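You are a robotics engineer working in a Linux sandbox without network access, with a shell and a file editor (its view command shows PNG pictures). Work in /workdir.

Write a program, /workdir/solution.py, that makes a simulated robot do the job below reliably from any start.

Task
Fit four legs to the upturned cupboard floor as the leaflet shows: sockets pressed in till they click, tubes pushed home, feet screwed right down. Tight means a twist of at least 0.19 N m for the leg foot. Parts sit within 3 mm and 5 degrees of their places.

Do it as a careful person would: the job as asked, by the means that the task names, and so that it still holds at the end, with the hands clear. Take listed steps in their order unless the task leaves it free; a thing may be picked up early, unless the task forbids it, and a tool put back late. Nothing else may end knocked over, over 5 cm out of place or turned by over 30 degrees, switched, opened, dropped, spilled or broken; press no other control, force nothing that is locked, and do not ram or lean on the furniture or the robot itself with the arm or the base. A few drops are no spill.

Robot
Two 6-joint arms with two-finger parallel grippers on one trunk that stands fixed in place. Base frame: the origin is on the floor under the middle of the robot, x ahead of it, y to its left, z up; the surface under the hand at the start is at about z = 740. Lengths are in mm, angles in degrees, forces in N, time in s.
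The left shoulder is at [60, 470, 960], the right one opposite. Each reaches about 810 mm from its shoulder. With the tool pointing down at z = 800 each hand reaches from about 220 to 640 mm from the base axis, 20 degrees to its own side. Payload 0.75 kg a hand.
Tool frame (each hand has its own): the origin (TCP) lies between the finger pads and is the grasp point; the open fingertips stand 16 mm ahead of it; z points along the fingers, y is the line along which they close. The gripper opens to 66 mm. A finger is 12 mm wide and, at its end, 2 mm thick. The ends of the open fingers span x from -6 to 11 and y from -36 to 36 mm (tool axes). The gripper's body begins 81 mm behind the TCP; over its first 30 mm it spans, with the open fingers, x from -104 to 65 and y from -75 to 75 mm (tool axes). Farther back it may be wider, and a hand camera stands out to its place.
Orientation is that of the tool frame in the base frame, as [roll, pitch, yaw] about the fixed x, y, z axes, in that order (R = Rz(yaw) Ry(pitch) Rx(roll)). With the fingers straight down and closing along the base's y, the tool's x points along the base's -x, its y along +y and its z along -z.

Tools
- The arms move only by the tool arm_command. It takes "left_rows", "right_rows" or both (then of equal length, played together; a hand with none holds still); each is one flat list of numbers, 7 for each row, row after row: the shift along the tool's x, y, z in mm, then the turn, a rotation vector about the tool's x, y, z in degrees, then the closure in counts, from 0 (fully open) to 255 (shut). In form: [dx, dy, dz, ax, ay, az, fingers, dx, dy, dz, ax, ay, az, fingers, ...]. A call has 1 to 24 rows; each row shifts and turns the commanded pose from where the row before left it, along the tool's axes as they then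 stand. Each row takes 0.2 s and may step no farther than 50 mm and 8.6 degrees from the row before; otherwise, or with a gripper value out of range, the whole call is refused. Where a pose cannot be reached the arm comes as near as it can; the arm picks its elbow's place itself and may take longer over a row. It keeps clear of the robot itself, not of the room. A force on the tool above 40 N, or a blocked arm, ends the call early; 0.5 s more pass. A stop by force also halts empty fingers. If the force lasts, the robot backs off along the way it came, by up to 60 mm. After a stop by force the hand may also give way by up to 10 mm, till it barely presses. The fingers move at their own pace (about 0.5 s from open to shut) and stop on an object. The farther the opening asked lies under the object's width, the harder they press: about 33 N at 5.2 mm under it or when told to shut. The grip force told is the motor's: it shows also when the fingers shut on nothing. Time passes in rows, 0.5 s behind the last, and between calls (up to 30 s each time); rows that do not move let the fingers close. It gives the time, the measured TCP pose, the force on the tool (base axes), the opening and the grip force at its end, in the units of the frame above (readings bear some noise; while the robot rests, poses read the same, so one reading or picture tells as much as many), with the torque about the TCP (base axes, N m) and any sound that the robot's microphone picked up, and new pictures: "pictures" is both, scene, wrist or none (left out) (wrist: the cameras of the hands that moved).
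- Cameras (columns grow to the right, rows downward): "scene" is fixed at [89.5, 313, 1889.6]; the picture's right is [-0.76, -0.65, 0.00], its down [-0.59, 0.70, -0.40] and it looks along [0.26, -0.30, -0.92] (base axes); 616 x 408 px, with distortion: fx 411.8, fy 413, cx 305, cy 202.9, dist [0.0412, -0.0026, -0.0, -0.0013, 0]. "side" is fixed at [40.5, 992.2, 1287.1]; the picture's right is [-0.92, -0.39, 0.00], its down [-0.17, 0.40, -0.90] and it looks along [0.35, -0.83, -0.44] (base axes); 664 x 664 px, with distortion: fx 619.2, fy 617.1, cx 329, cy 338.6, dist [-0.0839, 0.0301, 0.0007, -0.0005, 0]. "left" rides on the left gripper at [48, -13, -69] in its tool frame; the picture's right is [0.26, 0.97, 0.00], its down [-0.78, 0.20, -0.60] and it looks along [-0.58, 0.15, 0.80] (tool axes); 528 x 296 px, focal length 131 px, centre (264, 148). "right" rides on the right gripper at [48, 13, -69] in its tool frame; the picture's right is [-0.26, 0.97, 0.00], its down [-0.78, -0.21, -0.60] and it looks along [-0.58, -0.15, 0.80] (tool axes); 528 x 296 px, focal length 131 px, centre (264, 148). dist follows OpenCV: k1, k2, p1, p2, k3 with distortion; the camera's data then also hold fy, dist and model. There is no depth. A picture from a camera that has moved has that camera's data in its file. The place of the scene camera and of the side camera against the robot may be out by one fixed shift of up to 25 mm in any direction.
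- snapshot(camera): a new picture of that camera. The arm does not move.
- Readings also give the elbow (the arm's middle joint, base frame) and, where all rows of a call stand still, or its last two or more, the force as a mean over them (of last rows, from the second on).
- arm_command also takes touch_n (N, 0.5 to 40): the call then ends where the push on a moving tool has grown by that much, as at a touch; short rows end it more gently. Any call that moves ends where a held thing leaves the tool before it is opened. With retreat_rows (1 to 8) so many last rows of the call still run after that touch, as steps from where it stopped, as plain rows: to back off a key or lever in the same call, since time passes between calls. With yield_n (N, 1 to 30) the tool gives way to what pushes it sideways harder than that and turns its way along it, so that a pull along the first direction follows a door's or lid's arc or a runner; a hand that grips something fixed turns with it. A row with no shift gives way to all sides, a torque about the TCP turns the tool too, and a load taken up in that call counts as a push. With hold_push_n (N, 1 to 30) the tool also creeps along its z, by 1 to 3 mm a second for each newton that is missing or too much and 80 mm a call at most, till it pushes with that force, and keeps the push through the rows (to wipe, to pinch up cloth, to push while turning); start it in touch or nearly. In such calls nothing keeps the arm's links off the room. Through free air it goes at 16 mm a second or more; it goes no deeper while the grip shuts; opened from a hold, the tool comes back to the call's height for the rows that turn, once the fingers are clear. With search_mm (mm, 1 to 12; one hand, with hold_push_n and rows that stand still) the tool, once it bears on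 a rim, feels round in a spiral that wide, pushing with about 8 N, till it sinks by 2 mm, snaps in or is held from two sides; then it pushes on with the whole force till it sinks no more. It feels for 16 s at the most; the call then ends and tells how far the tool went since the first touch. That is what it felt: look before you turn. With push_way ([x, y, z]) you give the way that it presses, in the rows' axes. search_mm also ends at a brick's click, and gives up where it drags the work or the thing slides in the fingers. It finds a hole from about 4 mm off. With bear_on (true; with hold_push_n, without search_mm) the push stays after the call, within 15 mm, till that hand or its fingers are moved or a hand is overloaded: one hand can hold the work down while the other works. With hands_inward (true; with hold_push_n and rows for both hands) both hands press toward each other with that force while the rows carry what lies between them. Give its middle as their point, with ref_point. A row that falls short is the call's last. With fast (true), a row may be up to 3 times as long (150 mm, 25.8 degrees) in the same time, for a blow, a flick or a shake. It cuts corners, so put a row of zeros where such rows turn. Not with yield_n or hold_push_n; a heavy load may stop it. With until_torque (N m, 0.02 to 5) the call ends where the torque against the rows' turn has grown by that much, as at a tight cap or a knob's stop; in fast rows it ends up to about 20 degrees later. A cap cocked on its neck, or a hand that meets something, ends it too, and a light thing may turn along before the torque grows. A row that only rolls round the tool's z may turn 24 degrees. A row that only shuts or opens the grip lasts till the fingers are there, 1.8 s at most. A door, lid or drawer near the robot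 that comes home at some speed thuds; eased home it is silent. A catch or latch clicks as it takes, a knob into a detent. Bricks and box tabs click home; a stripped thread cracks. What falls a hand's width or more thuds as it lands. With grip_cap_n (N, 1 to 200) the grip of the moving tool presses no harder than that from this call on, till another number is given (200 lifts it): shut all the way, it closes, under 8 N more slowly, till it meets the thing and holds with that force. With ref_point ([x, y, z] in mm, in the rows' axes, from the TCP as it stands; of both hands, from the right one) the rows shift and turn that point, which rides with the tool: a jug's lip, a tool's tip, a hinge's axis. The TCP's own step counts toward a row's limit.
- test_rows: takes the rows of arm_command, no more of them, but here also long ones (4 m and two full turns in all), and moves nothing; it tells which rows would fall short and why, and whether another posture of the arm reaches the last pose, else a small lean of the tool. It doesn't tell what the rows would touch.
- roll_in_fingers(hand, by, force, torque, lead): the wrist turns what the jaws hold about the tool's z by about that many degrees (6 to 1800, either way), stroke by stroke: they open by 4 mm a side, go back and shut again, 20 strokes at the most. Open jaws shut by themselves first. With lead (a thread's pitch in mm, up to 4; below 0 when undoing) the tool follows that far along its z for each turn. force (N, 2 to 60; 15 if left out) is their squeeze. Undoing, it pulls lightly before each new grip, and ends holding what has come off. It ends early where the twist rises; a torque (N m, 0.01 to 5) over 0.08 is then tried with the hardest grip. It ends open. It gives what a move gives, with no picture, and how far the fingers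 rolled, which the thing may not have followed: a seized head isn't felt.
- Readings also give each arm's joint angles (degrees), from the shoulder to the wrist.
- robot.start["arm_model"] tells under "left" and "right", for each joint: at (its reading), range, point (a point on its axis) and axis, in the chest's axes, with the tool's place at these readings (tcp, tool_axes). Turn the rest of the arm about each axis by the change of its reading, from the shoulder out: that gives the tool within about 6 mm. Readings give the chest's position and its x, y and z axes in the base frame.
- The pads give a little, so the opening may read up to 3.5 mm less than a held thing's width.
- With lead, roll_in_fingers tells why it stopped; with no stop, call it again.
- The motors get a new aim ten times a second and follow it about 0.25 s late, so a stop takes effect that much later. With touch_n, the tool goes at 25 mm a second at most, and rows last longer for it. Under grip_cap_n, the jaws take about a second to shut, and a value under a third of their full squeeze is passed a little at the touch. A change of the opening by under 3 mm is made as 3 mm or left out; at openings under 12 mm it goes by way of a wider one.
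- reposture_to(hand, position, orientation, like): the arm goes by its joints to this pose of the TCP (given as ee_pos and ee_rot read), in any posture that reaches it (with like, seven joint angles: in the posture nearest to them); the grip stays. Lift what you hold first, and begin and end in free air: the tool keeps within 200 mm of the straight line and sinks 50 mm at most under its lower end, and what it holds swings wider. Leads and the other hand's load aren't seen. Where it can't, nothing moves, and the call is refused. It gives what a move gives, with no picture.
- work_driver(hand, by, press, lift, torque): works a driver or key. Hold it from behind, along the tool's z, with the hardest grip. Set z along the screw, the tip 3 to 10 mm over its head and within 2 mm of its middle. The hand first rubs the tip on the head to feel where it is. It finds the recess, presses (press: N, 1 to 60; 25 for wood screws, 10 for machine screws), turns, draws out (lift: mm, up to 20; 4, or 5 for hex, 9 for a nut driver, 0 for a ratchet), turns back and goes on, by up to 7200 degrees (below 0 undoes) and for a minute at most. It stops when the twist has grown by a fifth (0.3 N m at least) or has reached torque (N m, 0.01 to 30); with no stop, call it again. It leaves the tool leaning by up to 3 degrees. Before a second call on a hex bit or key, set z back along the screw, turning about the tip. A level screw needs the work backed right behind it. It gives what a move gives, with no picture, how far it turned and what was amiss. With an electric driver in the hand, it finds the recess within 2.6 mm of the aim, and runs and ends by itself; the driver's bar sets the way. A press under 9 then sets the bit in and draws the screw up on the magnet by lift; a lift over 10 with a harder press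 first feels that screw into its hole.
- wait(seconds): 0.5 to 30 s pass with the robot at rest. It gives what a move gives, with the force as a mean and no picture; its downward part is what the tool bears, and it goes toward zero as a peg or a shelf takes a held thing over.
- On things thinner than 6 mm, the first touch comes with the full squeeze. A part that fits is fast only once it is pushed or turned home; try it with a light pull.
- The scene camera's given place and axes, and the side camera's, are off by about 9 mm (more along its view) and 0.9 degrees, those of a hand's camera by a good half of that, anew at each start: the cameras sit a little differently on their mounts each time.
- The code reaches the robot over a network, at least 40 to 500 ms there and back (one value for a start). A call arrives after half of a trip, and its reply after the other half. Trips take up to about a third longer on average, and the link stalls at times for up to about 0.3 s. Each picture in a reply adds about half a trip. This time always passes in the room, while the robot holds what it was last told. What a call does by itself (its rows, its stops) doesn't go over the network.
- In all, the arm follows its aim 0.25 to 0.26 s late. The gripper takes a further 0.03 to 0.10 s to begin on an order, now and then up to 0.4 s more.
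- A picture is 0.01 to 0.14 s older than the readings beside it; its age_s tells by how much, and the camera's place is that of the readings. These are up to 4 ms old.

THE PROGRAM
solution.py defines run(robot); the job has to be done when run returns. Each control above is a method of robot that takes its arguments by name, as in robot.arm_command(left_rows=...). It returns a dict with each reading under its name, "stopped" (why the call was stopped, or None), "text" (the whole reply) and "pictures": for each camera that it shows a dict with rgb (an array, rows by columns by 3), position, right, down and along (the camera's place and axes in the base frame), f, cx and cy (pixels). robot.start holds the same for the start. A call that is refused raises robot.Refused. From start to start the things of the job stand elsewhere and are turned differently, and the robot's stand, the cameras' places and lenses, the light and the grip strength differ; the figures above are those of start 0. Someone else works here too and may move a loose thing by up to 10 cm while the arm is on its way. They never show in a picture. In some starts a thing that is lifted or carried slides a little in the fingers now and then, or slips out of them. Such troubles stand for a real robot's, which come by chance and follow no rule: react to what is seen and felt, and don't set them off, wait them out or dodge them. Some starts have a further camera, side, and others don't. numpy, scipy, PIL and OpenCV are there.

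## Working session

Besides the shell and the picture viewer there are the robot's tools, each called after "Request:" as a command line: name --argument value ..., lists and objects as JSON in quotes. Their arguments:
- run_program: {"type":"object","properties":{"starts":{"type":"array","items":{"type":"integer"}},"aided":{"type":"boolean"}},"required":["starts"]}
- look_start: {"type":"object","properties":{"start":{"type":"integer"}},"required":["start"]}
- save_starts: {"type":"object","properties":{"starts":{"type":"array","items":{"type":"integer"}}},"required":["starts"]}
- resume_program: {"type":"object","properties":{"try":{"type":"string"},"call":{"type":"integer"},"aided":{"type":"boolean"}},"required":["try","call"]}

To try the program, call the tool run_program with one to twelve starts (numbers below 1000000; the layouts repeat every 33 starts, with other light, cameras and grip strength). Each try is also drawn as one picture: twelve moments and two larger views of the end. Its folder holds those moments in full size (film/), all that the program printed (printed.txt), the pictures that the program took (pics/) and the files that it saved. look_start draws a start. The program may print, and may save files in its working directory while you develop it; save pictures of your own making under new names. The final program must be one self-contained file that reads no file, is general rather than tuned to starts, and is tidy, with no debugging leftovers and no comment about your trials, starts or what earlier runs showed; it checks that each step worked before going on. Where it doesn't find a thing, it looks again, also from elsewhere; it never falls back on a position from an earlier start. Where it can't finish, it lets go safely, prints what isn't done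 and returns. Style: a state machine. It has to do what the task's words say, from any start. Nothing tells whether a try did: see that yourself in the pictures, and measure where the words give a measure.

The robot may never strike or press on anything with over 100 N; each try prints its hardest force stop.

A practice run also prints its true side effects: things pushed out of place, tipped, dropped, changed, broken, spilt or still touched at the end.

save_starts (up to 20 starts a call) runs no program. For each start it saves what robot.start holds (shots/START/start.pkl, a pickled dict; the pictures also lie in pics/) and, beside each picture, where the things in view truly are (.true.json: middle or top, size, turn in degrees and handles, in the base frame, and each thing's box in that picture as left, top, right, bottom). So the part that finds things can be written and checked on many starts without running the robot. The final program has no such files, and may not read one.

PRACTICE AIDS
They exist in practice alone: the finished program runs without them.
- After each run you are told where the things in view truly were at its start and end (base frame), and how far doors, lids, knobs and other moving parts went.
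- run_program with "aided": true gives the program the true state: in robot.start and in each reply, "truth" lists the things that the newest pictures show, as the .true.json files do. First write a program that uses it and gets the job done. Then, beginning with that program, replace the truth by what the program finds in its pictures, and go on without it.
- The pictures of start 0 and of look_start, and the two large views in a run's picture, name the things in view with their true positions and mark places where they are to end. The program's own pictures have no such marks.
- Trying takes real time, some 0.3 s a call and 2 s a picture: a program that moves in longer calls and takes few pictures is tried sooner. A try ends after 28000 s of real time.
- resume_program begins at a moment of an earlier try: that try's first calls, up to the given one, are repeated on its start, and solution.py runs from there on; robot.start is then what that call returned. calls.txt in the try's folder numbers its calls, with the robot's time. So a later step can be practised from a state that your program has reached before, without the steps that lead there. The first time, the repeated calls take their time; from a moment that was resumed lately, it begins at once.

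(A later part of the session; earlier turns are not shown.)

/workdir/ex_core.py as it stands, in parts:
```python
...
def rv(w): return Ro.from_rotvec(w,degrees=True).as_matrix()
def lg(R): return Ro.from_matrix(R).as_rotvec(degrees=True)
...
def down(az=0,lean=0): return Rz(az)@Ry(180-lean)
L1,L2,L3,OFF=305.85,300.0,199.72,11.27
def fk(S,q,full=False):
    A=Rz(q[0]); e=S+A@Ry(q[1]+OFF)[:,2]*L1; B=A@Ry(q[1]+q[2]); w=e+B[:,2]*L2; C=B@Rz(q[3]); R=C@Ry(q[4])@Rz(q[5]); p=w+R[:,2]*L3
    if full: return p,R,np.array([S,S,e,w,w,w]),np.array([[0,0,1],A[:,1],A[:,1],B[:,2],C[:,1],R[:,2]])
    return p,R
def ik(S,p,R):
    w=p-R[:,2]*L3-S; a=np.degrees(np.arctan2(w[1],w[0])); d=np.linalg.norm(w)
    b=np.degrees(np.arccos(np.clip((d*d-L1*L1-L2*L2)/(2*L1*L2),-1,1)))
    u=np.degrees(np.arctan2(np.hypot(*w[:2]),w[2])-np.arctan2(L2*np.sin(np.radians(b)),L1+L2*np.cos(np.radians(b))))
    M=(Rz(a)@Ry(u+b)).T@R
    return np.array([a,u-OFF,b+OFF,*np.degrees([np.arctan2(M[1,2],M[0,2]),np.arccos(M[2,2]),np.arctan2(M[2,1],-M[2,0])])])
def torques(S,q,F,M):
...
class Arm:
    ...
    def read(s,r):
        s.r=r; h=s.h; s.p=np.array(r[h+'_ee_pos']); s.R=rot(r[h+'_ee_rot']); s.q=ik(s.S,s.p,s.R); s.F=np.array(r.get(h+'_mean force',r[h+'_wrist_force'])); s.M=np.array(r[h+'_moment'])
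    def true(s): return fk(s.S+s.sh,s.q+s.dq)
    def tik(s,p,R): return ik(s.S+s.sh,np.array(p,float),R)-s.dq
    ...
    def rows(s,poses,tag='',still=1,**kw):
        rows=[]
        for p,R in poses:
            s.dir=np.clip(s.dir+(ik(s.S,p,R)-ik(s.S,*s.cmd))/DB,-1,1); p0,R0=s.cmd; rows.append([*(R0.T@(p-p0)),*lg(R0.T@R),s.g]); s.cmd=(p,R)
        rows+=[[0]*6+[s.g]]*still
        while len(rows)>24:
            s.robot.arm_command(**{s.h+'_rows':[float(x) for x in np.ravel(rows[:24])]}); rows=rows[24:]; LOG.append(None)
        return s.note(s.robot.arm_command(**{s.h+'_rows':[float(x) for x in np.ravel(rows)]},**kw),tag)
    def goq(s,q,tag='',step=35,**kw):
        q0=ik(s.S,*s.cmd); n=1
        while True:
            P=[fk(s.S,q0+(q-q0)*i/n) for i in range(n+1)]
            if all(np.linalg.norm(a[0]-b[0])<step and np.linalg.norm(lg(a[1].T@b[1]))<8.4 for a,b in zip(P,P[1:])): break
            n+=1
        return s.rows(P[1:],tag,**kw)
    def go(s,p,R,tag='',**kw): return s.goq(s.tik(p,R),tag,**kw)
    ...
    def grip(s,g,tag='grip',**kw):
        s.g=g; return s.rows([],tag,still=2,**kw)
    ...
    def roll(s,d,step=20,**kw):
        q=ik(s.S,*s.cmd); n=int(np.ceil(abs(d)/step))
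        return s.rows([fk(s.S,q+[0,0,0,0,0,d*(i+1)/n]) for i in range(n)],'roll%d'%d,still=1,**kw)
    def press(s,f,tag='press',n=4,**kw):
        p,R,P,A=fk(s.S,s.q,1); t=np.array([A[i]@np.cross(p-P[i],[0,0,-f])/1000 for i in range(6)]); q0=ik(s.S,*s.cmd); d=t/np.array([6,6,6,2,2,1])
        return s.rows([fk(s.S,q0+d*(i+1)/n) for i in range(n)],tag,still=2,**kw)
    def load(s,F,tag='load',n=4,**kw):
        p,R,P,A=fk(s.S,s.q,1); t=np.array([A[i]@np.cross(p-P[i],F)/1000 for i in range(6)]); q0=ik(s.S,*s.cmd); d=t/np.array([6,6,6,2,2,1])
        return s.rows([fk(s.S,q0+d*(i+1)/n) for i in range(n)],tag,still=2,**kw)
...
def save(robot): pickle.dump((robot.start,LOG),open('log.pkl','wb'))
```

```bash
cd /workdir && cat runs/016_start0/printed.txt | cut -c1-200 | paste - - | sed 's/  */ /g' | head -22
```

```text
1 l roll30 t334 P 360.9 219.1 895.2 z -0.1 -0.3 F -1.9 0.2 1.8 M -0.04 -0.01 0.12 q6 -89.8 e6 1.0 gap 53.8 	 tube 362,221,823 y-40 t1 763-883 | sock 361,221,765 y-112 t0 745-786 | foot 362,220,878 y-72 t1 858-899 | pane 451,68,758 y-88 t0 740-776
2 l press t336 P 360.5 219.3 894.5 z -0.1 -0.3 F -0.3 0.3 25.0 M -0.01 -0.25 -0.07 q6 -89.3 e6 0.5 gap 53.8 	 tube 362,221,823 y-41 t0 762-883 | sock 361,221,765 y-112 t0 745-786 | foot 362,220,878 y-73 t1 857-899 | pane 451,68,758 y-88 t0 740-776
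[-0.64 -0.77 0.00]	3 l load t338 P 360.3 219.1 894.5 z -0.1 -0.3 F -2.9 3.1 24.5 M -0.06 -0.22 -0.09 q6 -89.3 e6 0.5 gap 53.8 
 tube 362,221,823 y-40 t1 762-883 | sock 361,221,765 y-112 t0 745-786 | foot 362,220,878 y-73 t1 857-899 | pane 451,68,758 y-88 t0 740-776	4 l load t340 P 359.9 218.1 894.4 z -0.2 -0.4 F 2.2 0.3 27.1 M 0.33 -0.03 -0.13 q6 -89.4 e6 0.6 gap 53.8 
 tube 361,220,823 y-40 t1 762-883 | sock 361,221,765 y-112 t0 745-786 | foot 361,219,878 y-73 t1 857-899 | pane 451,68,758 y-88 t0 740-776	5 l load t342 P 358.8 217.2 894.5 z -0.4 -0.6 F 2.7 -0.4 26.1 M 0.28 -0.09 0.00 q6 -89.3 e6 0.6 gap 53.8 
 tube 361,220,823 y-40 t1 762-883 | sock 361,221,765 y-112 t0 745-786 | foot 360,219,878 y-73 t1 856-899 | pane 451,68,758 y-88 t0 740-776	6 l load t344 P 358.4 216.5 894.3 z -0.4 -0.6 F 0.8 2.2 25.8 M 0.22 -0.07 -0.08 q6 -89.4 e6 0.6 gap 53.8 
 tube 360,219,823 y-40 t2 762-883 | sock 361,221,765 y-112 t0 745-786 | foot 360,218,878 y-73 t2 856-899 | pane 451,68,758 y-88 t0 740-776	7 l load t346 P 356.6 214.6 894.1 z -0.6 -0.9 F 1.0 1.3 23.9 M 0.21 -0.15 -0.10 q6 -89.3 e6 0.5 gap 53.8 
 tube 360,219,823 y-41 t3 762-884 | sock 361,221,765 y-112 t0 745-786 | foot 358,216,878 y-73 t3 855-900 | pane 451,68,758 y-88 t0 740-776	8 l roll6 t347 P 355.4 214.4 894.5 z -0.7 -0.8 F -1.9 2.8 23.7 M 0.14 -0.20 0.13 q6 -83.7 e6 0.9 gap 53.8 
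 tube 359,218,823 y-43 t4 762-884 | sock 361,221,765 y-112 t0 745-786 | foot 357,216,878 y-79 t4 855-901 | pane 451,68,758 y-88 t0 740-776	9 l roll6 t348 P 354.9 215.0 894.5 z -1.0 -0.8 F -3.0 5.1 24.0 M 0.17 -0.24 0.09 q6 -77.5 e6 0.7 gap 53.8 
 tube 359,219,823 y-46 t4 762-884 | sock 361,221,765 y-112 t0 745-786 | foot 357,216,878 y-85 t4 855-901 | pane 451,68,758 y-88 t0 740-776	10 l roll6 t349 P 354.9 215.5 894.5 z -1.2 -0.7 F 2.1 1.5 27.6 M 0.32 0.23 0.16 q6 -72.0 e6 1.2 gap 53.8 
 tube 359,219,823 y-50 t3 762-884 | sock 361,221,765 y-112 t0 745-786 | foot 357,216,878 y-90 t3 855-901 | pane 451,68,758 y-88 t0 740-776	11 l roll6 t351 P 354.4 216.1 894.5 z -1.2 -0.6 F 0.0 3.3 27.9 M 0.32 0.22 0.20 q6 -66.1 e6 1.3 gap 53.8 
 tube 359,219,823 y-54 t3 762-884 | sock 361,221,765 y-112 t0 745-786 | foot 357,217,878 y-96 t3 855-901 | pane 451,68,758 y-88 t0 740-776	12 l roll6 t352 P 354.6 217.0 894.4 z -1.3 -0.5 F 2.5 1.4 27.7 M 0.64 0.31 0.16 q6 -59.5 e6 0.7 gap 53.8 
 tube 359,219,823 y-60 t3 762-884 | sock 361,221,765 y-112 t0 745-786 | foot 357,217,878 y-102 t3 855-900 | pane 451,68,758 y-88 t0 740-776	13 l roll6 t353 P 355.3 217.9 894.1 z -1.2 -0.4 F 0.4 3.6 28.9 M 0.56 0.15 0.18 q6 -53.5 e6 0.7 gap 53.8 
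 tube 360,219,823 y-66 t3 762-884 | sock 361,221,765 y-112 t1 745-786 | foot 357,218,878 y-108 t3 856-900 | pane 451,68,758 y-88 t0 740-776	14 l roll6 t354 P 355.2 218.4 893.9 z -1.2 -0.3 F -0.8 3.5 29.6 M 0.60 0.16 0.10 q6 -47.6 e6 0.8 gap 53.8 
 tube 360,219,823 y-72 t2 762-883 | sock 361,221,765 y-113 t0 745-786 | foot 358,218,878 y-114 t2 856-900 | pane 451,68,758 y-88 t0 740-776	15 l roll6 t355 P 355.2 218.5 893.7 z -1.2 -0.4 F -3.4 5.5 27.0 M 0.46 -0.01 0.18 q6 -41.7 e6 0.9 gap 53.8 
 tube 360,219,823 y-77 t2 762-883 | sock 361,221,765 y-113 t0 745-786 | foot 358,218,878 y-120 t2 856-900 | pane 451,68,758 y-88 t0 740-776	16 l roll6 t356 P 355.6 219.1 893.7 z -1.3 -0.3 F -0.5 4.1 29.8 M 0.53 0.04 0.17 q6 -35.8 e6 1.0 gap 53.8 
 tube 360,220,823 y-83 t2 762-883 | sock 361,221,765 y-113 t1 745-786 | foot 358,218,878 y-126 t2 856-900 | pane 451,68,758 y-88 t0 740-776	17 l roll6 t358 P 355.7 219.6 893.7 z -1.2 -0.1 F -1.7 6.5 27.6 M 0.41 -0.12 0.17 q6 -29.7 e6 0.9 gap 53.8 
 tube 360,220,823 y-89 t2 762-883 | sock 361,221,765 y-113 t1 745-786 | foot 358,219,878 y-132 t2 856-899 | pane 451,68,758 y-88 t0 740-776	18 l load t360 P 356.0 219.4 893.8 z -1.1 -0.1 F -1.3 7.4 27.8 M 0.54 0.15 0.05 q6 -29.6 e6 0.8 gap 53.8 
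 tube 360,219,823 y-89 t2 762-883 | sock 361,221,765 y-113 t0 745-786 | foot 358,218,878 y-132 t2 856-899 | pane 451,68,758 y-88 t0 740-776	19 l roll6 t361 P 356.6 219.8 893.8 z -1.1 -0.1 F 0.2 5.5 28.1 M 0.70 -0.03 0.18 q6 -23.8 e6 1.1 gap 53.8 
 tube 360,220,823 y-95 t2 762-883 | sock 361,221,765 y-113 t0 745-786 | foot 359,219,878 y-138 t2 856-899 | pane 451,68,758 y-88 t0 740-776	20 l roll6 t362 P 357.1 220.1 893.8 z -1.1 -0.2 F -3.2 8.1 27.2 M 0.60 -0.09 0.14 q6 -17.9 e6 1.1 gap 53.8 
 tube 360,220,823 y-101 t1 762-883 | sock 361,221,765 y-113 t0 745-786 | foot 359,219,878 y-144 t1 856-899 | pane 451,68,758 y-88 t0 740-776	21 l roll6 t363 P 357.6 220.4 893.8 z -1.1 -0.2 F -2.5 8.6 26.6 M 0.61 -0.06 0.16 q6 -11.6 e6 0.8 gap 53.8 
 tube 360,220,823 y-107 t1 762-883 | sock 361,221,765 y-113 t0 745-786 | foot 360,219,878 y-150 t1 856-899 | pane 451,68,758 y-88 t0 740-776	22 l roll6 t364 P 358.5 220.2 893.6 z -0.9 -0.3 F -0.7 7.2 26.2 M 0.54 -0.23 0.21 q6 -5.7 e6 1.0 gap 53.8 
```

```bash
cd /workdir && cat >> ex_core.py <<'E'
def things(r,name):
    T=r['truth']; T=T if isinstance(T,list) else T['things']
    return [t for t in T if name in t['name']]
def near(r,name,p): return min(things(r,name),key=lambda t:np.linalg.norm((np.array(t['centre'])-p)[:2]))
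E
cat ex_core.py > solution.py; cat >> solution.py <<'E'
def run(robot):
    try: main(robot)
    finally: save(robot)
def main(robot):
    a=Arm(robot,'left'); b=Arm(robot,'right'); W=dict(pictures='wrist'); a.g=255
    s,L=pickle.load(open('/workdir/runs/016_start0/log.pkl','rb'))
    a.cmd=(L[1][2],L[1][3])
    r=a.p-a.S; t=np.array([r[1],-r[0],0]); t/=np.linalg.norm(t); tot=0
    def rep():
        f,u=near(a.r,'foot',a.p),near(a.r,'tube',a.p); print('#### side %.1f rad %.1f Fz %.1f Mz %.2f rel %d'%(-a.F@t,a.F@r/np.linalg.norm(r),a.F[2],a.M[2],(f['yaw']-u['yaw']+180)%360-180))
    for goal in (7,10,13):
        for i in range(4):
            e=goal+a.F@t
            if e<.8: break
            a.load(1.5*e*t,**W); tot+=1.5*e; rep()
        for i in range(4): a.roll(5,**W); rep()
    print('tot',tot)
    a.load(-tot*t,**W); a.press(-36,**W); a.grip(0,**W); rep()
E
```

```text
(no output)
```

Request:
resume_program --try "016_start0" --call 189 --aided true

```text
start 0: the program ran to its end; ended at 379 s after 27 calls; force stops 0; side effects: leg socket1 on the floor; leg tube1 on the floor; leg foot1 on the floor; picture: runs/017_start0/film.png
truly, at the start (base frame, mm): leg tube middle [370.0, -288.0, 800.0], turned -32.0 degrees; leg tube middle [438.0, -185.0, 800.0], turned 93.0 degrees; leg tube middle [513.0, -230.0, 800.0], turned -90.0 degrees; leg tube middle [687.0, -216.0, 800.0], turned 116.0 degrees; leg socket middle [337.0, 345.0, 763.0], turned -90.0 degrees; leg foot middle [551.0, 469.0, 760.0], turned -7.0 degrees; leg socket middle [425.0, 345.0, 763.0], turned -90.0 degrees; leg foot middle [520.0, 565.0, 760.0], turned -49.0 degrees; leg socket middle [513.0, 345.0, 763.0], turned -90.0 degrees; leg foot middle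 [315.0, -378.0, 760.0], turned 99.0 degrees; leg socket middle [758.0, 349.0, 760.0], turned 98.0 degrees; leg foot middle [531.0, -339.0, 760.0], turned -80.0 degrees; cupboard floor panel middle [460.0, 59.0, 758.0], turned -90.0 degrees
truly, at the end (base frame, mm): leg tube middle [-8.0, 302.0, 74.0], turned -49.0 degrees; leg tube middle [438.0, -185.0, 800.0], turned 93.0 degrees; leg tube middle [513.0, -230.0, 800.0], turned -90.0 degrees; leg tube middle [687.0, -216.0, 800.0], turned 116.0 degrees; leg socket middle [-25.0, 171.0, 121.0], turned 37.0 degrees; leg foot middle [-37.0, 330.0, 37.0], turned 15.0 degrees; leg socket middle [425.0, 345.0, 763.0], turned -90.0 degrees; leg foot middle [520.0, 565.0, 760.0], turned -49.0 degrees; leg socket middle [513.0, 345.0, 763.0], turned -90.0 degrees; leg foot middle [315.0, -378.0, 760.0], turned 99.0 degrees; leg socket middle [758.0, 349.0, 760.0], turned 98.0 degrees; leg foot middle [531.0, -339.0, 760.0], turned -80.0 degrees; cupboard floor panel middle [451.0, 68.0, 758.0], turned -88.0 degrees
744-794 | foot 338,199,879 y-111 t15 849-908 | pane 451,68,758 y-88 t0 740-776
#### side 7.7 rad -7.2 Fz 20.8 Mz -0.02 rel -51
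19 l load t367 P 328.7 190.5 887.6 z -5.0 -3.1 F 3.2 6.2 19.6 M 0.56 -0.18 0.12 q6 -49.7 e6 0.9 gap 51.2  
      tube 346,206,827 y-60 t19 763-890 | sock 359,218,771 y-116 t12 743-798 | foot 332,193,879 y-111 t19 847-910 | pane 451,68,758 y-88 t0 740-776
#### side 6.8 rad -4.6 Fz 19.6 Mz 0.12 rel -51
20 l load t369 P 315.9 183.0 884.8 z -6.6 -3.0 F 1.0 4.7 16.3 M 0.76 -0.03 0.08 q6 -49.8 e6 1.0 gap 51.0  ['heard: pop']
      tube 339,201,828 y-60 t25 765-891 | foot 321,187,878 y-111 t25 843-912 | pane 451,68,758 y-88 t0 740-776
#### side 4.2 rad -4.8 Fz 16.3 Mz 0.08 rel -51
21 l roll5 t370 P 312.2 184.2 884.0 z -7.3 -2.9 F -1.9 4.5 19.8 M 1.18 -0.03 0.76 q6 -45.9 e6 2.1 gap 51.1  
      tube 337,202,828 y-63 t26 765-890 | foot 317,188,877 y-113 t26 842-912 | pane 451,68,758 y-88 t0 740-776
#### side 2.2 rad -7.5 Fz 19.8 Mz 0.76 rel -50
22 l roll5 t372 P 310.3 186.5 884.1 z -7.9 -2.3 F -4.8 8.3 22.3 M 1.47 0.10 1.04 q6 -41.9 e6 3.1 gap 51.1  
      tube 336,203,828 y-67 t26 765-891 | foot 316,190,877 y-117 t26 842-912 | pane 451,68,758 y-88 t0 740-776
#### side 3.3 rad -12.5 Fz 22.3 Mz 1.04 rel -50
23 l roll5 t373 P 309.4 188.1 883.4 z -8.2 -2.1 F -5.2 8.1 21.7 M 1.74 0.40 0.83 q6 -36.5 e6 2.7 gap 51.8  
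      tube 335,203,828 y-71 t26 765-891 | foot 314,191,877 y-122 t26 843-912 | pane 451,68,758 y-88 t0 740-776
#### side 2.9 rad -12.5 Fz 21.7 Mz 0.83 rel -51
24 l roll5 t374 P 309.5 189.1 882.5 z -8.1 -1.8 F -3.9 7.9 22.5 M 1.93 0.34 0.94 q6 -31.5 e6 2.7 gap 53.2  
      tube 336,203,828 y-76 t27 765-891 | foot 314,191,877 y-127 t27 843-912 | pane 451,68,758 y-88 t0 740-776
#### side 3.5 rad -11.6 Fz 22.5 Mz 0.94 rel -51
tot 93.23833794919557
25 l load t376 P 342.8 212.7 887.5 z -2.1 0.4 F -7.3 -1.3 22.5 M -0.02 -0.02 0.00 q6 -29.1 e6 0.3 gap 48.6  
      tube 354,216,834 y-87 t9 772-897 | sock 361,220,778 y-136 t9 752-804 | foot 347,212,889 y-139 t9 863-914 | pane 451,68,758 y-88 t0 740-776
26 l press t378 P 350.7 218.9 889.2 z -1.6 0.5 F -3.3 0.7 0.1 M -0.16 0.04 0.07 q6 -29.1 e6 0.3 gap 48.6  
      tube 362,223,836 y-86 t8 773-899 | sock 369,227,779 y-135 t8 754-804 | foot 355,218,890 y-138 t9 865-916 | pane 451,68,758 y-88 t0 740-776
27 l grip t379 P 352.4 220.4 889.5 z -1.4 0.7 F -4.1 2.8 -1.8 M -0.10 -0.02 -0.04 q6 -29.1 e6 0.3 gap 65.6  
      pane 451,68,758 y-88 t0 740-776
#### side -0.5 rad -4.6 Fz -1.8 Mz -0.04 rel -52
```

```bash
cd /workdir && cat runs/017_start0/printed.txt | cut -c1-200 | paste - - - | sed 's/  */ /g; s/gap 5...//; s/t0 740-776//' | head -22
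```

```text
1 l load t338 P 359.1 217.0 894.3 z -0.3 -0.6 F 3.1 -0.4 27.3 M 0.34 0.02 -0.05 q6 -89.3 e6 0.6  	 tube 361,220,823 y-40 t1 762-883 | sock 361,221,765 y-112 t0 745-786 | foot 360,218,878 y-73 t1 856-899 | pane 451,68,758 y-88 	#### side 1.7 rad -1.7 Fz 27.3 Mz -0.05 rel -33
2 l load t340 P 356.0 213.9 894.4 z -0.8 -1.2 F 1.9 1.3 28.4 M 0.36 0.00 -0.04 q6 -89.2 e6 0.5  	 tube 359,218,823 y-40 t4 762-884 | sock 361,221,765 y-112 t1 745-786 | foot 357,215,878 y-73 t4 855-901 | pane 451,68,758 y-88 	#### side 2.2 rad -3.9 Fz 28.4 Mz -0.04 rel -33
3 l load t342 P 354.5 212.2 894.6 z -1.0 -1.2 F 3.0 2.2 27.5 M 0.41 0.03 0.00 q6 -89.5 e6 0.7  	 tube 359,218,823 y-40 t5 762-884 | sock 361,221,765 y-112 t1 745-786 | foot 356,214,878 y-73 t5 854-902 | pane 451,68,758 y-88 	#### side 3.7 rad -3.5 Fz 27.5 Mz 0.00 rel -33
4 l load t344 P 352.7 210.0 894.6 z -1.3 -1.7 F 2.3 2.6 26.1 M 0.34 -0.04 -0.02 q6 -89.4 e6 0.6  	 tube 358,217,823 y-40 t6 762-885 | sock 361,221,765 y-112 t1 745-786 | foot 354,212,878 y-73 t6 854-903 | pane 451,68,758 y-88 	#### side 3.5 rad -4.0 Fz 26.1 Mz -0.02 rel -33
5 l roll5 t345 P 351.8 210.6 894.3 z -1.5 -1.6 F -0.5 4.7 26.1 M 0.21 -0.12 0.13 q6 -84.4 e6 0.6  	 tube 358,217,823 y-42 t6 762-885 | sock 361,221,765 y-112 t1 745-786 | foot 354,212,878 y-77 t6 854-903 | pane 451,68,758 y-88 	#### side 3.3 rad -7.5 Fz 26.1 Mz 0.13 rel -35
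6 l roll5 t346 P 351.2 210.9 894.4 z -1.7 -1.5 F 1.2 3.4 27.8 M 0.38 0.01 0.15 q6 -79.9 e6 1.1  	 tube 357,217,823 y-44 t6 762-885 | sock 361,221,765 y-112 t1 745-786 | foot 353,213,878 y-82 t6 853-903 | pane 451,68,758 y-88 	#### side 3.4 rad -5.7 Fz 27.8 Mz 0.15 rel -38
7 l roll5 t348 P 350.3 211.7 894.2 z -2.0 -1.2 F -1.5 6.2 26.5 M 0.35 -0.01 0.20 q6 -74.9 e6 1.1  	 tube 357,217,823 y-46 t6 762-885 | sock 361,221,766 y-112 t1 745-787 | foot 353,213,878 y-87 t6 853-903 | pane 451,68,758 y-88 	#### side 3.8 rad -9.3 Fz 26.5 Mz 0.20 rel -41
8 l roll5 t349 P 349.9 212.0 894.0 z -2.1 -1.1 F -0.8 4.5 27.6 M 0.52 0.12 0.27 q6 -70.0 e6 1.2  	 tube 357,217,823 y-49 t6 762-885 | sock 361,221,766 y-112 t1 745-787 | foot 352,213,878 y-92 t6 853-903 | pane 451,68,758 y-88 	#### side 2.9 rad -7.9 Fz 27.6 Mz 0.27 rel -43
9 l load t351 P 348.7 211.4 893.9 z -2.3 -1.2 F -0.2 7.8 26.9 M 0.61 -0.08 0.01 q6 -69.8 e6 1.0  	 tube 356,217,823 y-49 t7 762-885 | sock 361,221,766 y-112 t1 744-787 | foot 351,213,878 y-92 t7 853-903 | pane 451,68,758 y-88 	#### side 5.9 rad -9.4 Fz 26.9 Mz 0.01 rel -43
10 l load t353 P 347.5 209.7 893.7 z -2.5 -1.5 F 2.7 7.2 29.3 M 0.83 0.28 0.01 q6 -69.4 e6 0.6  	 tube 356,216,824 y-49 t8 762-885 | sock 361,221,766 y-112 t1 744-787 | foot 350,211,878 y-92 t8 852-904 | pane 451,68,758 y-88 	#### side 7.2 rad -7.2 Fz 29.3 Mz 0.01 rel -43
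11 l load t355 P 345.8 208.4 893.6 z -2.6 -1.7 F 3.6 7.0 29.2 M 0.85 0.30 -0.11 q6 -69.6 e6 0.8  	 tube 355,216,824 y-49 t9 762-886 | sock 361,221,766 y-112 t2 744-787 | foot 349,210,878 y-92 t9 852-905 | pane 451,68,758 y-88 	#### side 7.6 rad -6.4 Fz 29.2 Mz -0.11 rel -43
12 l load t357 P 343.7 205.0 892.9 z -2.7 -2.2 F 5.0 4.9 26.9 M 0.57 0.13 0.03 q6 -69.6 e6 0.8  	 tube 354,214,824 y-49 t10 762-887 | sock 360,220,767 y-112 t3 744-789 | foot 347,207,879 y-92 t10 851-906 | pane 451,68,758 y-88 	#### side 7.0 rad -3.6 Fz 26.9 Mz 0.03 rel -43
13 l roll5 t358 P 342.4 204.2 892.6 z -3.1 -2.3 F -0.6 9.0 26.1 M 0.51 0.01 0.25 q6 -65.1 e6 1.3  	 tube 353,213,825 y-51 t11 762-887 | sock 360,220,767 y-113 t4 744-790 | foot 345,206,879 y-96 t11 851-906 | pane 451,68,758 y-88 	#### side 6.5 rad -10.3 Fz 26.1 Mz 0.25 rel -45
14 l roll5 t359 P 341.6 204.4 892.1 z -3.3 -2.2 F 0.9 6.9 25.5 M 0.49 0.13 0.28 q6 -60.3 e6 1.5  	 tube 353,213,825 y-54 t11 762-887 | sock 360,220,767 y-113 t4 744-790 | foot 345,206,879 y-101 t11 851-906 | pane 451,68,758 y-88 	#### side 5.9 rad -7.8 Fz 25.5 Mz 0.28 rel -47
15 l roll5 t360 P 341.5 204.1 891.7 z -3.4 -2.2 F 0.9 7.0 23.6 M 0.42 0.16 0.29 q6 -55.2 e6 1.5  	 tube 353,213,825 y-56 t12 762-887 | sock 360,220,767 y-114 t5 744-791 | foot 344,206,879 y-106 t12 851-907 | pane 451,68,758 y-88 	#### side 5.9 rad -7.5 Fz 23.6 Mz 0.29 rel -50
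16 l roll5 t361 P 341.0 203.7 891.2 z -3.5 -2.2 F 2.6 4.2 23.7 M 0.43 0.15 0.24 q6 -50.0 e6 1.2  	 tube 352,213,825 y-59 t12 762-888 | sock 360,220,767 y-115 t5 744-791 | foot 344,205,879 y-111 t12 851-906 | pane 451,68,758 y-88 	#### side 4.9 rad -4.5 Fz 23.7 Mz 0.24 rel -52
17 l load t363 P 338.0 200.1 890.1 z -3.8 -2.6 F 4.5 5.7 21.7 M 0.44 -0.06 0.08 q6 -49.8 e6 1.0  	 tube 351,211,825 y-59 t14 762-888 | sock 360,220,768 y-115 t7 744-793 | foot 341,202,879 y-111 t14 850-908 | pane 451,68,758 y-88 	#### side 7.2 rad -3.7 Fz 21.7 Mz 0.08 rel -52
18 l load t365 P 335.1 196.9 889.2 z -4.2 -2.8 F 2.0 8.4 20.8 M 0.45 -0.21 -0.02 q6 -49.6 e6 0.9  	 tube 349,209,826 y-60 t15 762-889 | sock 359,219,769 y-115 t8 744-794 | foot 338,199,879 y-111 t15 849-908 | pane 451,68,758 y-88 	#### side 7.7 rad -7.2 Fz 20.8 Mz -0.02 rel -51
19 l load t367 P 328.7 190.5 887.6 z -5.0 -3.1 F 3.2 6.2 19.6 M 0.56 -0.18 0.12 q6 -49.7 e6 0.9  	 tube 346,206,827 y-60 t19 763-890 | sock 359,218,771 y-116 t12 743-798 | foot 332,193,879 y-111 t19 847-910 | pane 451,68,758 y-88 	#### side 6.8 rad -4.6 Fz 19.6 Mz 0.12 rel -51
20 l load t369 P 315.9 183.0 884.8 z -6.6 -3.0 F 1.0 4.7 16.3 M 0.76 -0.03 0.08 q6 -49.8 e6 1.0  ['heard: pop']	 tube 339,201,828 y-60 t25 765-891 | foot 321,187,878 y-111 t25 843-912 | pane 451,68,758 y-88 	#### side 4.2 rad -4.8 Fz 16.3 Mz 0.08 rel -51
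21 l roll5 t370 P 312.2 184.2 884.0 z -7.3 -2.9 F -1.9 4.5 19.8 M 1.18 -0.03 0.76 q6 -45.9 e6 2.1  	 tube 337,202,828 y-63 t26 765-890 | foot 317,188,877 y-113 t26 842-912 | pane 451,68,758 y-88 	#### side 2.2 rad -7.5 Fz 19.8 Mz 0.76 rel -50
22 l roll5 t372 P 310.3 186.5 884.1 z -7.9 -2.3 F -4.8 8.3 22.3 M 1.47 0.10 1.04 q6 -41.9 e6 3.1  	 tube 336,203,828 y-67 t26 765-891 | foot 316,190,877 y-117 t26 842-912 | pane 451,68,758 y-88 	#### side 3.3 rad -12.5 Fz 22.3 Mz 1.04 rel -50
```

```bash
cd /workdir && cat ex_core.py > solution.py; cat >> solution.py <<'E'
def run(robot):
    try: main(robot)
    finally: save(robot)
def main(robot):
    a=Arm(robot,'left'); b=Arm(robot,'right'); W=dict(pictures='both'); a.g=255
    s,L=pickle.load(open('/workdir/runs/011_start0/log.pkl','rb'))
    a.cmd=(L[7][2],L[7][3])
    az=66.4; u=np.array([np.cos(np.radians(az)),np.sin(np.radians(az)),0]); c=np.array([361.5,221,822])
    b.go(c-u*200+[0,0,90],down(az,55),**W); b.go(c-u*70+[0,0,15],down(az,76),**W)
    for i in range(2):
        p,R=b.true(); b.goq(ik(b.S,*b.cmd)+b.tik(c-u*(40-20*i)+[0,0,5],down(az,76))-b.q,step=10)
    b.goq(ik(b.S,*b.cmd)+b.tik(c,down(az,76))-b.q,step=10,**W); b.grip(255,**W)
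    snap=robot.snapshot(camera='side'); pickle.dump(snap['pictures'],open('side.pkl','wb'))
    def rep():
        f,t=near(a.r,'foot',a.p),near(a.r,'tube',a.p); print('#### Mz %.2f e6 %.2f rel %d tube %d'%(a.M[2],ik(a.S,*a.cmd)[5]-a.q[5],(f['yaw']-t['yaw']+180)%360-180,t['yaw']),a.r['text'].count('heard'))
    W=dict(pictures='wrist')
    for i in range(4): a.roll(-5,**W); rep()
    for i in range(22): a.roll(4,**W); rep()
E
```

```text
(no output)
```

Request:
resume_program --try "011_start0" --call 187 --aided true

```text
start 0: the program ran to its end; ended at 380 s after 34 calls; force stops 0; side effects: leg tube1 is still touched; leg foot1 is still touched; picture: runs/018_start0/film.png
truly, at the start (base frame, mm): leg tube middle [370.0, -288.0, 800.0], turned -32.0 degrees; leg tube middle [438.0, -185.0, 800.0], turned 93.0 degrees; leg tube middle [513.0, -230.0, 800.0], turned -90.0 degrees; leg tube middle [687.0, -216.0, 800.0], turned 116.0 degrees; leg socket middle [337.0, 345.0, 763.0], turned -90.0 degrees; leg foot middle [551.0, 469.0, 760.0], turned -7.0 degrees; leg socket middle [425.0, 345.0, 763.0], turned -90.0 degrees; leg foot middle [520.0, 565.0, 760.0], turned -49.0 degrees; leg socket middle [513.0, 345.0, 763.0], turned -90.0 degrees; leg foot middle [315.0, -378.0, 760.0], turned 99.0 degrees; leg socket middle [758.0, 349.0, 760.0], turned 98.0 degrees; leg foot middle [531.0, -339.0, 760.0], turned -80.0 degrees; cupboard floor panel middle [460.0, 59.0, 758.0], turned -90.0 degrees
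truly, at the end (base frame, mm): leg tube middle [363.0, 220.0, 823.0], turned -53.0 degrees; leg tube middle [438.0, -185.0, 800.0], turned 93.0 degrees; leg tube middle [513.0, -230.0, 800.0], turned -90.0 degrees; leg tube middle [687.0, -216.0, 800.0], turned 116.0 degrees; leg socket middle [362.0, 221.0, 766.0], turned -112.0 degrees; leg foot middle [363.0, 220.0, 878.0], turned -109.0 degrees; leg socket middle [425.0, 345.0, 763.0], turned -90.0 degrees; leg foot middle [520.0, 565.0, 760.0], turned -49.0 degrees; leg socket middle [513.0, 345.0, 763.0], turned -90.0 degrees; leg foot middle [315.0, -378.0, 760.0], turned 99.0 degrees; leg socket middle [758.0, 349.0, 760.0], turned 98.0 degrees; leg foot middle [531.0, -339.0, 760.0], turned -80.0 degrees; cupboard floor panel middle [451.0, 67.0, 758.0], turned -88.0 degrees
1 763-883 | sock 362,221,766 y-112 t0 745-786 | foot 363,221,878 y-77 t1 857-899 | pane 451,68,758 y-88 t0 740-776
#### Mz 0.96 e6 2.46 rel -56 tube -21 0
26 l roll4 t371 P 362.0 220.2 895.1 z -0.2 -0.5 F -0.5 0.0 2.8 M -0.12 -0.05 0.89 q6 -81.1 e6 2.3 gap 53.8  
      tube 363,221,823 y-25 t1 763-883 | sock 362,221,766 y-112 t0 745-786 | foot 363,221,878 y-81 t1 857-899 | pane 451,68,758 y-88 t0 740-776
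#### Mz 0.89 e6 2.27 rel -56 tube -25 0
27 l roll4 t372 P 361.9 220.2 895.1 z -0.2 -0.5 F -0.6 -1.9 3.7 M -0.01 -0.05 0.73 q6 -76.8 e6 2.0 gap 53.8  
      tube 363,221,823 y-29 t1 763-883 | sock 362,221,766 y-112 t0 745-786 | foot 363,221,878 y-85 t1 857-899 | pane 451,68,758 y-88 t0 740-776
#### Mz 0.73 e6 1.98 rel -56 tube -29 0
28 l roll4 t374 P 361.8 220.3 895.1 z -0.2 -0.5 F -1.0 0.6 1.1 M -0.23 -0.17 0.67 q6 -72.8 e6 2.0 gap 53.8  
      tube 363,221,823 y-33 t1 763-883 | sock 362,221,766 y-112 t0 745-786 | foot 363,221,878 y-89 t1 857-899 | pane 451,68,758 y-88 t0 740-776
#### Mz 0.67 e6 1.98 rel -56 tube -33 0
29 l roll4 t375 P 361.8 220.4 895.1 z -0.3 -0.4 F 0.7 -0.3 0.7 M -0.20 -0.11 0.88 q6 -69.2 e6 2.4 gap 53.8  
      tube 363,221,823 y-37 t1 763-883 | sock 362,221,766 y-112 t0 745-786 | foot 363,221,878 y-92 t1 857-899 | pane 451,68,758 y-88 t0 740-776
#### Mz 0.88 e6 2.37 rel -55 tube -37 0
30 l roll4 t376 P 361.7 220.4 895.2 z -0.3 -0.4 F -2.6 1.5 2.0 M -0.17 -0.09 1.04 q6 -65.6 e6 2.8 gap 53.8  
      tube 363,221,823 y-41 t1 763-884 | sock 362,221,766 y-112 t0 745-786 | foot 364,221,878 y-96 t1 857-899 | pane 451,68,758 y-88 t0 740-776
#### Mz 1.04 e6 2.77 rel -55 tube -41 0
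31 l roll4 t377 P 361.8 220.4 895.0 z -0.3 -0.5 F 2.8 -1.1 2.3 M 0.07 0.11 0.90 q6 -61.0 e6 2.2 gap 53.8  
      tube 363,221,823 y-45 t1 763-884 | sock 362,221,766 y-112 t0 745-786 | foot 364,221,878 y-101 t1 857-899 | pane 451,68,758 y-88 t0 740-776
#### Mz 0.90 e6 2.21 rel -56 tube -45 0
32 l roll4 t378 P 361.7 220.3 895.2 z -0.3 -0.4 F -2.7 1.0 0.2 M -0.28 -0.15 0.76 q6 -57.0 e6 2.2 gap 53.8  
      tube 363,221,823 y-49 t1 763-884 | sock 362,221,766 y-112 t0 745-786 | foot 364,220,878 y-105 t1 857-899 | pane 451,68,758 y-88 t0 740-776
#### Mz 0.76 e6 2.21 rel -56 tube -49 0
33 l roll4 t380 P 361.6 220.1 895.0 z -0.3 -0.5 F -0.1 1.0 4.0 M 0.01 -0.04 0.74 q6 -52.7 e6 2.0 gap 53.8  
      tube 363,220,823 y-53 t1 763-884 | sock 362,221,766 y-112 t0 745-786 | foot 363,220,878 y-109 t1 857-899 | pane 451,67,758 y-88 t0 740-776
#### Mz 0.74 e6 1.96 rel -56 tube -53 0
```

```bash
cd /workdir && head -10 runs/018_start0/printed.txt | cut -c1-230; grep -e '####' -e heard runs/018_start0/printed.txt | cut -c1-200; python3 -c "
import pickle,cv2
p=pickle.load(open('runs/018_start0/side.pkl','rb'))['side']['rgb']
import numpy as np
cv2.imwrite('v/a.png',cv2.resize((255*(p[100:560,150:664,::-1]/255.)**.6).astype(np.uint8),None,fx=2,fy=2,interpolation=cv2.INTER_CUBIC))"
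```

```text
2 r  t340 P 286.4 35.0 910.6 z 19.6 42.3 F -2.2 -2.7 3.6 M 0.03 -0.11 0.00 q6 164.4 e6 10.5 gap 66.0  
      pane 451,68,758 y-88 t0 740-776
3 r  t342 P 336.2 144.5 838.6 z 23.8 49.3 F -2.7 -8.2 4.6 M -0.14 0.08 0.03 q6 175.6 e6 -353.8 gap 66.0  ['right hand out of reach, approached as far as the arm can: row 6 (row 6: joint 4, 6 at its end (1 is at the shoulder); shor
      pane 451,68,758 y-88 t0 740-776
4 r  t344 P 343.8 183.2 824.3 z 23.5 50.4 F -4.7 -11.1 4.9 M 0.04 -0.03 0.01 q6 175.4 e6 -347.5 gap 66.0  
5 r  t345 P 343.7 183.2 824.4 z 23.5 50.4 F -4.4 -10.0 4.3 M 0.09 -0.12 0.01 q6 175.4 e6 -341.6 gap 66.0  ['right hand out of reach, approached as far as the arm can: row 1 (row 1: joint 4, 6 at its end (1 is at the shoulder); sho
6 r  t347 P 361.9 209.9 822.1 z 24.1 50.0 F -6.3 -11.9 5.1 M 0.11 -0.08 -0.02 q6 173.1 e6 -333.9 gap 66.0  
      tube 361,221,823 y-11 t0 763-883 | sock 361,221,765 y-112 t0 745-786 | foot 362,221,878 y-43 t0 858-899 | pane 451,68,758 y-88 t0 740-776
7 r grip t348 P 357.2 212.2 821.4 z 23.7 50.2 F -6.8 -12.4 5.7 M -0.10 0.06 -0.10 q6 173.9 e6 -334.7 gap 32.5  
      tube 362,221,823 y-10 t0 763-883 | sock 362,221,766 y-112 t0 745-786 | foot 362,221,878 y-43 t0 858-899 | pane 451,68,758 y-88 t0 740-776
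#### Mz -0.15 e6 -0.16 rel -28 tube -10 0
#### Mz -0.11 e6 -0.30 rel -23 tube -10 0
#### Mz -0.13 e6 -0.05 rel -18 tube -10 0
#### Mz -0.16 e6 -0.14 rel -13 tube -10 0
#### Mz 0.15 e6 0.80 rel -16 tube -10 0
#### Mz 0.17 e6 0.81 rel -19 tube -11 0
#### Mz 0.09 e6 0.81 rel -23 tube -11 0
#### Mz 0.14 e6 0.75 rel -27 tube -11 0
#### Mz 0.20 e6 0.83 rel -31 tube -11 0
#### Mz 0.24 e6 0.70 rel -35 tube -11 0
#### Mz 0.29 e6 1.01 rel -39 tube -11 0
#### Mz 0.35 e6 1.16 rel -43 tube -11 0
#### Mz 0.44 e6 1.71 rel -46 tube -11 0
#### Mz 0.46 e6 1.41 rel -51 tube -11 0
#### Mz 0.53 e6 1.84 rel -54 tube -11 0
#### Mz 0.79 e6 2.39 rel -56 tube -13 0
#### Mz 0.97 e6 2.73 rel -55 tube -17 0
#### Mz 0.96 e6 2.46 rel -56 tube -21 0
#### Mz 0.89 e6 2.27 rel -56 tube -25 0
#### Mz 0.73 e6 1.98 rel -56 tube -29 0
#### Mz 0.67 e6 1.98 rel -56 tube -33 0
#### Mz 0.88 e6 2.37 rel -55 tube -37 0
#### Mz 1.04 e6 2.77 rel -55 tube -41 0
#### Mz 0.90 e6 2.21 rel -56 tube -45 0
#### Mz 0.76 e6 2.21 rel -56 tube -49 0
#### Mz 0.74 e6 1.96 rel -56 tube -53 0
```

View /workdir/v/a.png

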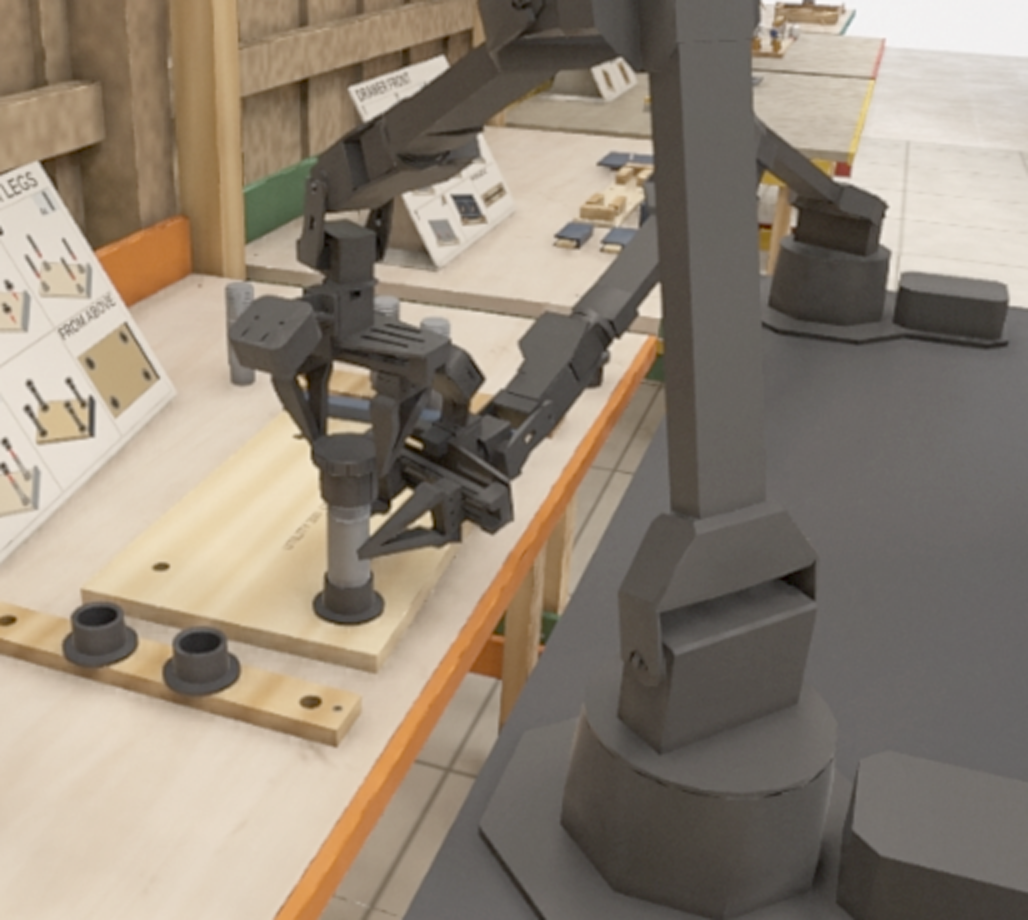

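```bash
cd /workdir && python3 - <<'E'
s=open('ex_core.py').read()
s=s.replace("    return np.array([a,u-OFF,b+OFF,*np.degrees([np.arctan2(M[1,2],M[0,2]),np.arccos(M[2,2]),np.arctan2(M[2,1],-M[2,0])])])",
"    k=1 if M[0,2]>=0 else -1\n    return np.array([a,u-OFF,b+OFF,*np.degrees([np.arctan2(k*M[1,2],k*M[0,2]),k*np.arccos(M[2,2]),np.arctan2(k*M[2,1],-k*M[2,0])])])")
open('ex_core.py','w').write(s)
E
cat ex_core.py > solution.py; cat >> solution.py <<'E'
def run(robot):
    try: main(robot)
    finally: save(robot)
def main(robot):
    a=Arm(robot,'left'); b=Arm(robot,'right'); W=dict(pictures='both'); a.g=0
    s,L=pickle.load(open('/workdir/runs/016_start0/log.pkl','rb'))
    a.cmd=(L[-1][2],L[-1][3]); a.roll(-125); a.grip(255)
    az=66.4; u=np.array([np.cos(np.radians(az)),np.sin(np.radians(az)),0]); c=np.array([361.5,221,822])
    def mv(p,R,**kw):
        p0,R0=b.cmd; p,R=fk(b.S,b.tik(p,R)); n=int(max(np.linalg.norm(p-p0)/25,np.linalg.norm(lg(R0.T@R))/6))+1
        b.rows([(p0+(p-p0)*(i+1)/n,R0@rv(lg(R0.T@R)*(i+1)/n)) for i in range(n)],**kw)
    b.go(c-u*220+[0,0,110],down(az,30),**W); mv(c-u*90+[0,0,25],down(az,62),**W); mv(c-u*45+[0,0,10],down(az,64)); mv(c-u*20+[0,0,5],down(az,64)); mv(c+u*3,down(az,64),**W); b.grip(255,**W)
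    def rep():
        f,t=near(a.r,'foot',a.p),near(a.r,'tube',a.p); print('#### Mz %.2f e6 %.2f rel %d tube %d'%(a.M[2],ik(a.S,*a.cmd)[5]-a.q[5],(f['yaw']-t['yaw']+180)%360-180,t['yaw']),a.F)
    W=dict(pictures='wrist')
    for i in range(4): a.roll(1.5,**W); rep()
    for i in range(12): a.roll(-3,**W); rep()
    a.press(33,**W)
    for i in range(12): a.roll(3,**W); rep()
E
```

```text
(no output)
```

Request:
resume_program --try "016_start0" --call 216 --aided true

```text
start 0: the program ran to its end; ended at 425 s after 37 calls; force stops 0; side effects: leg foot1 is still touched; picture: runs/019_start0/film.png
truly, at the start (base frame, mm): leg tube middle [370.0, -288.0, 800.0], turned -32.0 degrees; leg tube middle [438.0, -185.0, 800.0], turned 93.0 degrees; leg tube middle [513.0, -230.0, 800.0], turned -90.0 degrees; leg tube middle [687.0, -216.0, 800.0], turned 116.0 degrees; leg socket middle [337.0, 345.0, 763.0], turned -90.0 degrees; leg foot middle [551.0, 469.0, 760.0], turned -7.0 degrees; leg socket middle [425.0, 345.0, 763.0], turned -90.0 degrees; leg foot middle [520.0, 565.0, 760.0], turned -49.0 degrees; leg socket middle [513.0, 345.0, 763.0], turned -90.0 degrees; leg foot middle [315.0, -378.0, 760.0], turned 99.0 degrees; leg socket middle [758.0, 349.0, 760.0], turned 98.0 degrees; leg foot middle [531.0, -339.0, 760.0], turned -80.0 degrees; cupboard floor panel middle [460.0, 59.0, 758.0], turned -90.0 degrees
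truly, at the end (base frame, mm): leg tube middle [362.0, 222.0, 823.0], turned -143.0 degrees; leg tube middle [438.0, -185.0, 800.0], turned 93.0 degrees; leg tube middle [513.0, -230.0, 800.0], turned -90.0 degrees; leg tube middle [687.0, -216.0, 800.0], turned 116.0 degrees; leg socket middle [361.0, 221.0, 765.0], turned -114.0 degrees; leg foot middle [363.0, 222.0, 878.0], turned 174.0 degrees; leg socket middle [425.0, 345.0, 763.0], turned -90.0 degrees; leg foot middle [520.0, 565.0, 760.0], turned -49.0 degrees; leg socket middle [513.0, 345.0, 763.0], turned -90.0 degrees; leg foot middle [315.0, -378.0, 760.0], turned 99.0 degrees; leg socket middle [758.0, 349.0, 760.0], turned 98.0 degrees; leg foot middle [531.0, -339.0, 760.0], turned -80.0 degrees; cupboard floor panel middle [451.0, 68.0, 758.0], turned -88.0 degrees
17 P 361.6 219.2 893.8 z -0.0 -0.0 F 1.0 -2.0 24.1 M 0.29 0.12 0.06 q6 -121.7 e6 0.9 gap 54.4  
      tube 361,221,823 y-122 t0 762-883 | sock 361,221,765 y-114 t0 745-786 | foot 362,222,878 y-165 t0 857-898 | pane 451,68,758 y-88 t0 740-776
#### Mz 0.06 e6 0.87 rel -43 tube -122 [ 1.00 -2.00 24.10]
31 l roll3 t418 P 361.5 219.3 893.8 z -0.1 -0.1 F -1.4 0.1 22.9 M 0.06 -0.22 0.11 q6 -118.7 e6 0.9 gap 54.4  
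      tube 361,221,823 y-125 t0 762-883 | sock 361,221,765 y-114 t0 745-786 | foot 362,222,878 y-168 t0 857-898 | pane 451,68,758 y-88 t0 740-776
#### Mz 0.11 e6 0.90 rel -43 tube -125 [-1.40  0.10 22.90]
32 l roll3 t419 P 361.6 219.2 893.8 z -0.0 -0.0 F 2.6 -1.2 23.9 M 0.20 0.08 0.05 q6 -115.8 e6 1.0 gap 54.4  
      tube 362,221,823 y-128 t0 762-883 | sock 361,221,765 y-114 t0 745-786 | foot 362,221,878 y-171 t0 857-898 | pane 451,68,758 y-88 t0 740-776
#### Mz 0.05 e6 0.98 rel -43 tube -128 [ 2.60 -1.20 23.90]
33 l roll3 t420 P 361.4 219.3 893.8 z -0.0 -0.1 F 0.8 -1.4 21.9 M 0.03 -0.19 0.09 q6 -112.9 e6 1.1 gap 54.4  
      tube 362,221,823 y-131 t0 762-883 | sock 361,221,765 y-114 t0 745-786 | foot 362,222,878 y-174 t0 857-898 | pane 451,68,758 y-88 t0 740-776
#### Mz 0.09 e6 1.07 rel -43 tube -131 [ 0.80 -1.40 21.90]
34 l roll3 t422 P 361.5 219.7 893.8 z -0.1 -0.1 F -1.3 1.4 20.9 M -0.16 0.00 0.22 q6 -109.9 e6 1.1 gap 54.4  
      tube 362,222,823 y-134 t0 762-883 | sock 361,221,765 y-114 t0 745-786 | foot 362,222,878 y-177 t0 857-898 | pane 451,68,758 y-88 t0 740-776
#### Mz 0.22 e6 1.14 rel -43 tube -134 [-1.30  1.40 20.90]
35 l roll3 t423 P 361.7 220.1 893.6 z -0.2 -0.1 F 2.2 -0.9 24.3 M 0.06 0.34 0.19 q6 -107.0 e6 1.2 gap 54.4  
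      tube 362,222,823 y-137 t1 762-883 | sock 361,221,765 y-114 t0 745-786 | foot 362,222,878 y-180 t1 857-898 | pane 451,68,758 y-88 t0 740-776
#### Mz 0.19 e6 1.21 rel -43 tube -137 [ 2.20 -0.90 24.30]
36 l roll3 t424 P 361.8 220.3 893.6 z -0.3 -0.2 F 2.6 -1.0 24.4 M 0.03 0.37 0.17 q6 -104.1 e6 1.3 gap 54.4  
      tube 362,222,823 y-139 t1 762-883 | sock 361,221,765 y-114 t0 745-786 | foot 362,222,878 y178 t1 857-899 | pane 451,68,758 y-88 t0 740-776
#### Mz 0.17 e6 1.31 rel -43 tube -139 [ 2.60 -1.00 24.40]
37 l roll3 t425 P 361.9 220.6 893.6 z -0.3 -0.2 F 3.4 -1.1 23.7 M 0.02 0.33 0.19 q6 -100.7 e6 0.9 gap 54.4  
      tube 362,222,823 y-142 t1 762-883 | sock 361,221,765 y-114 t0 745-786 | foot 363,222,878 y175 t1 857-899 | pane 451,68,758 y-88 t0 740-776
#### Mz 0.19 e6 0.92 rel -43 tube -142 [ 3.40 -1.10 23.70]
```

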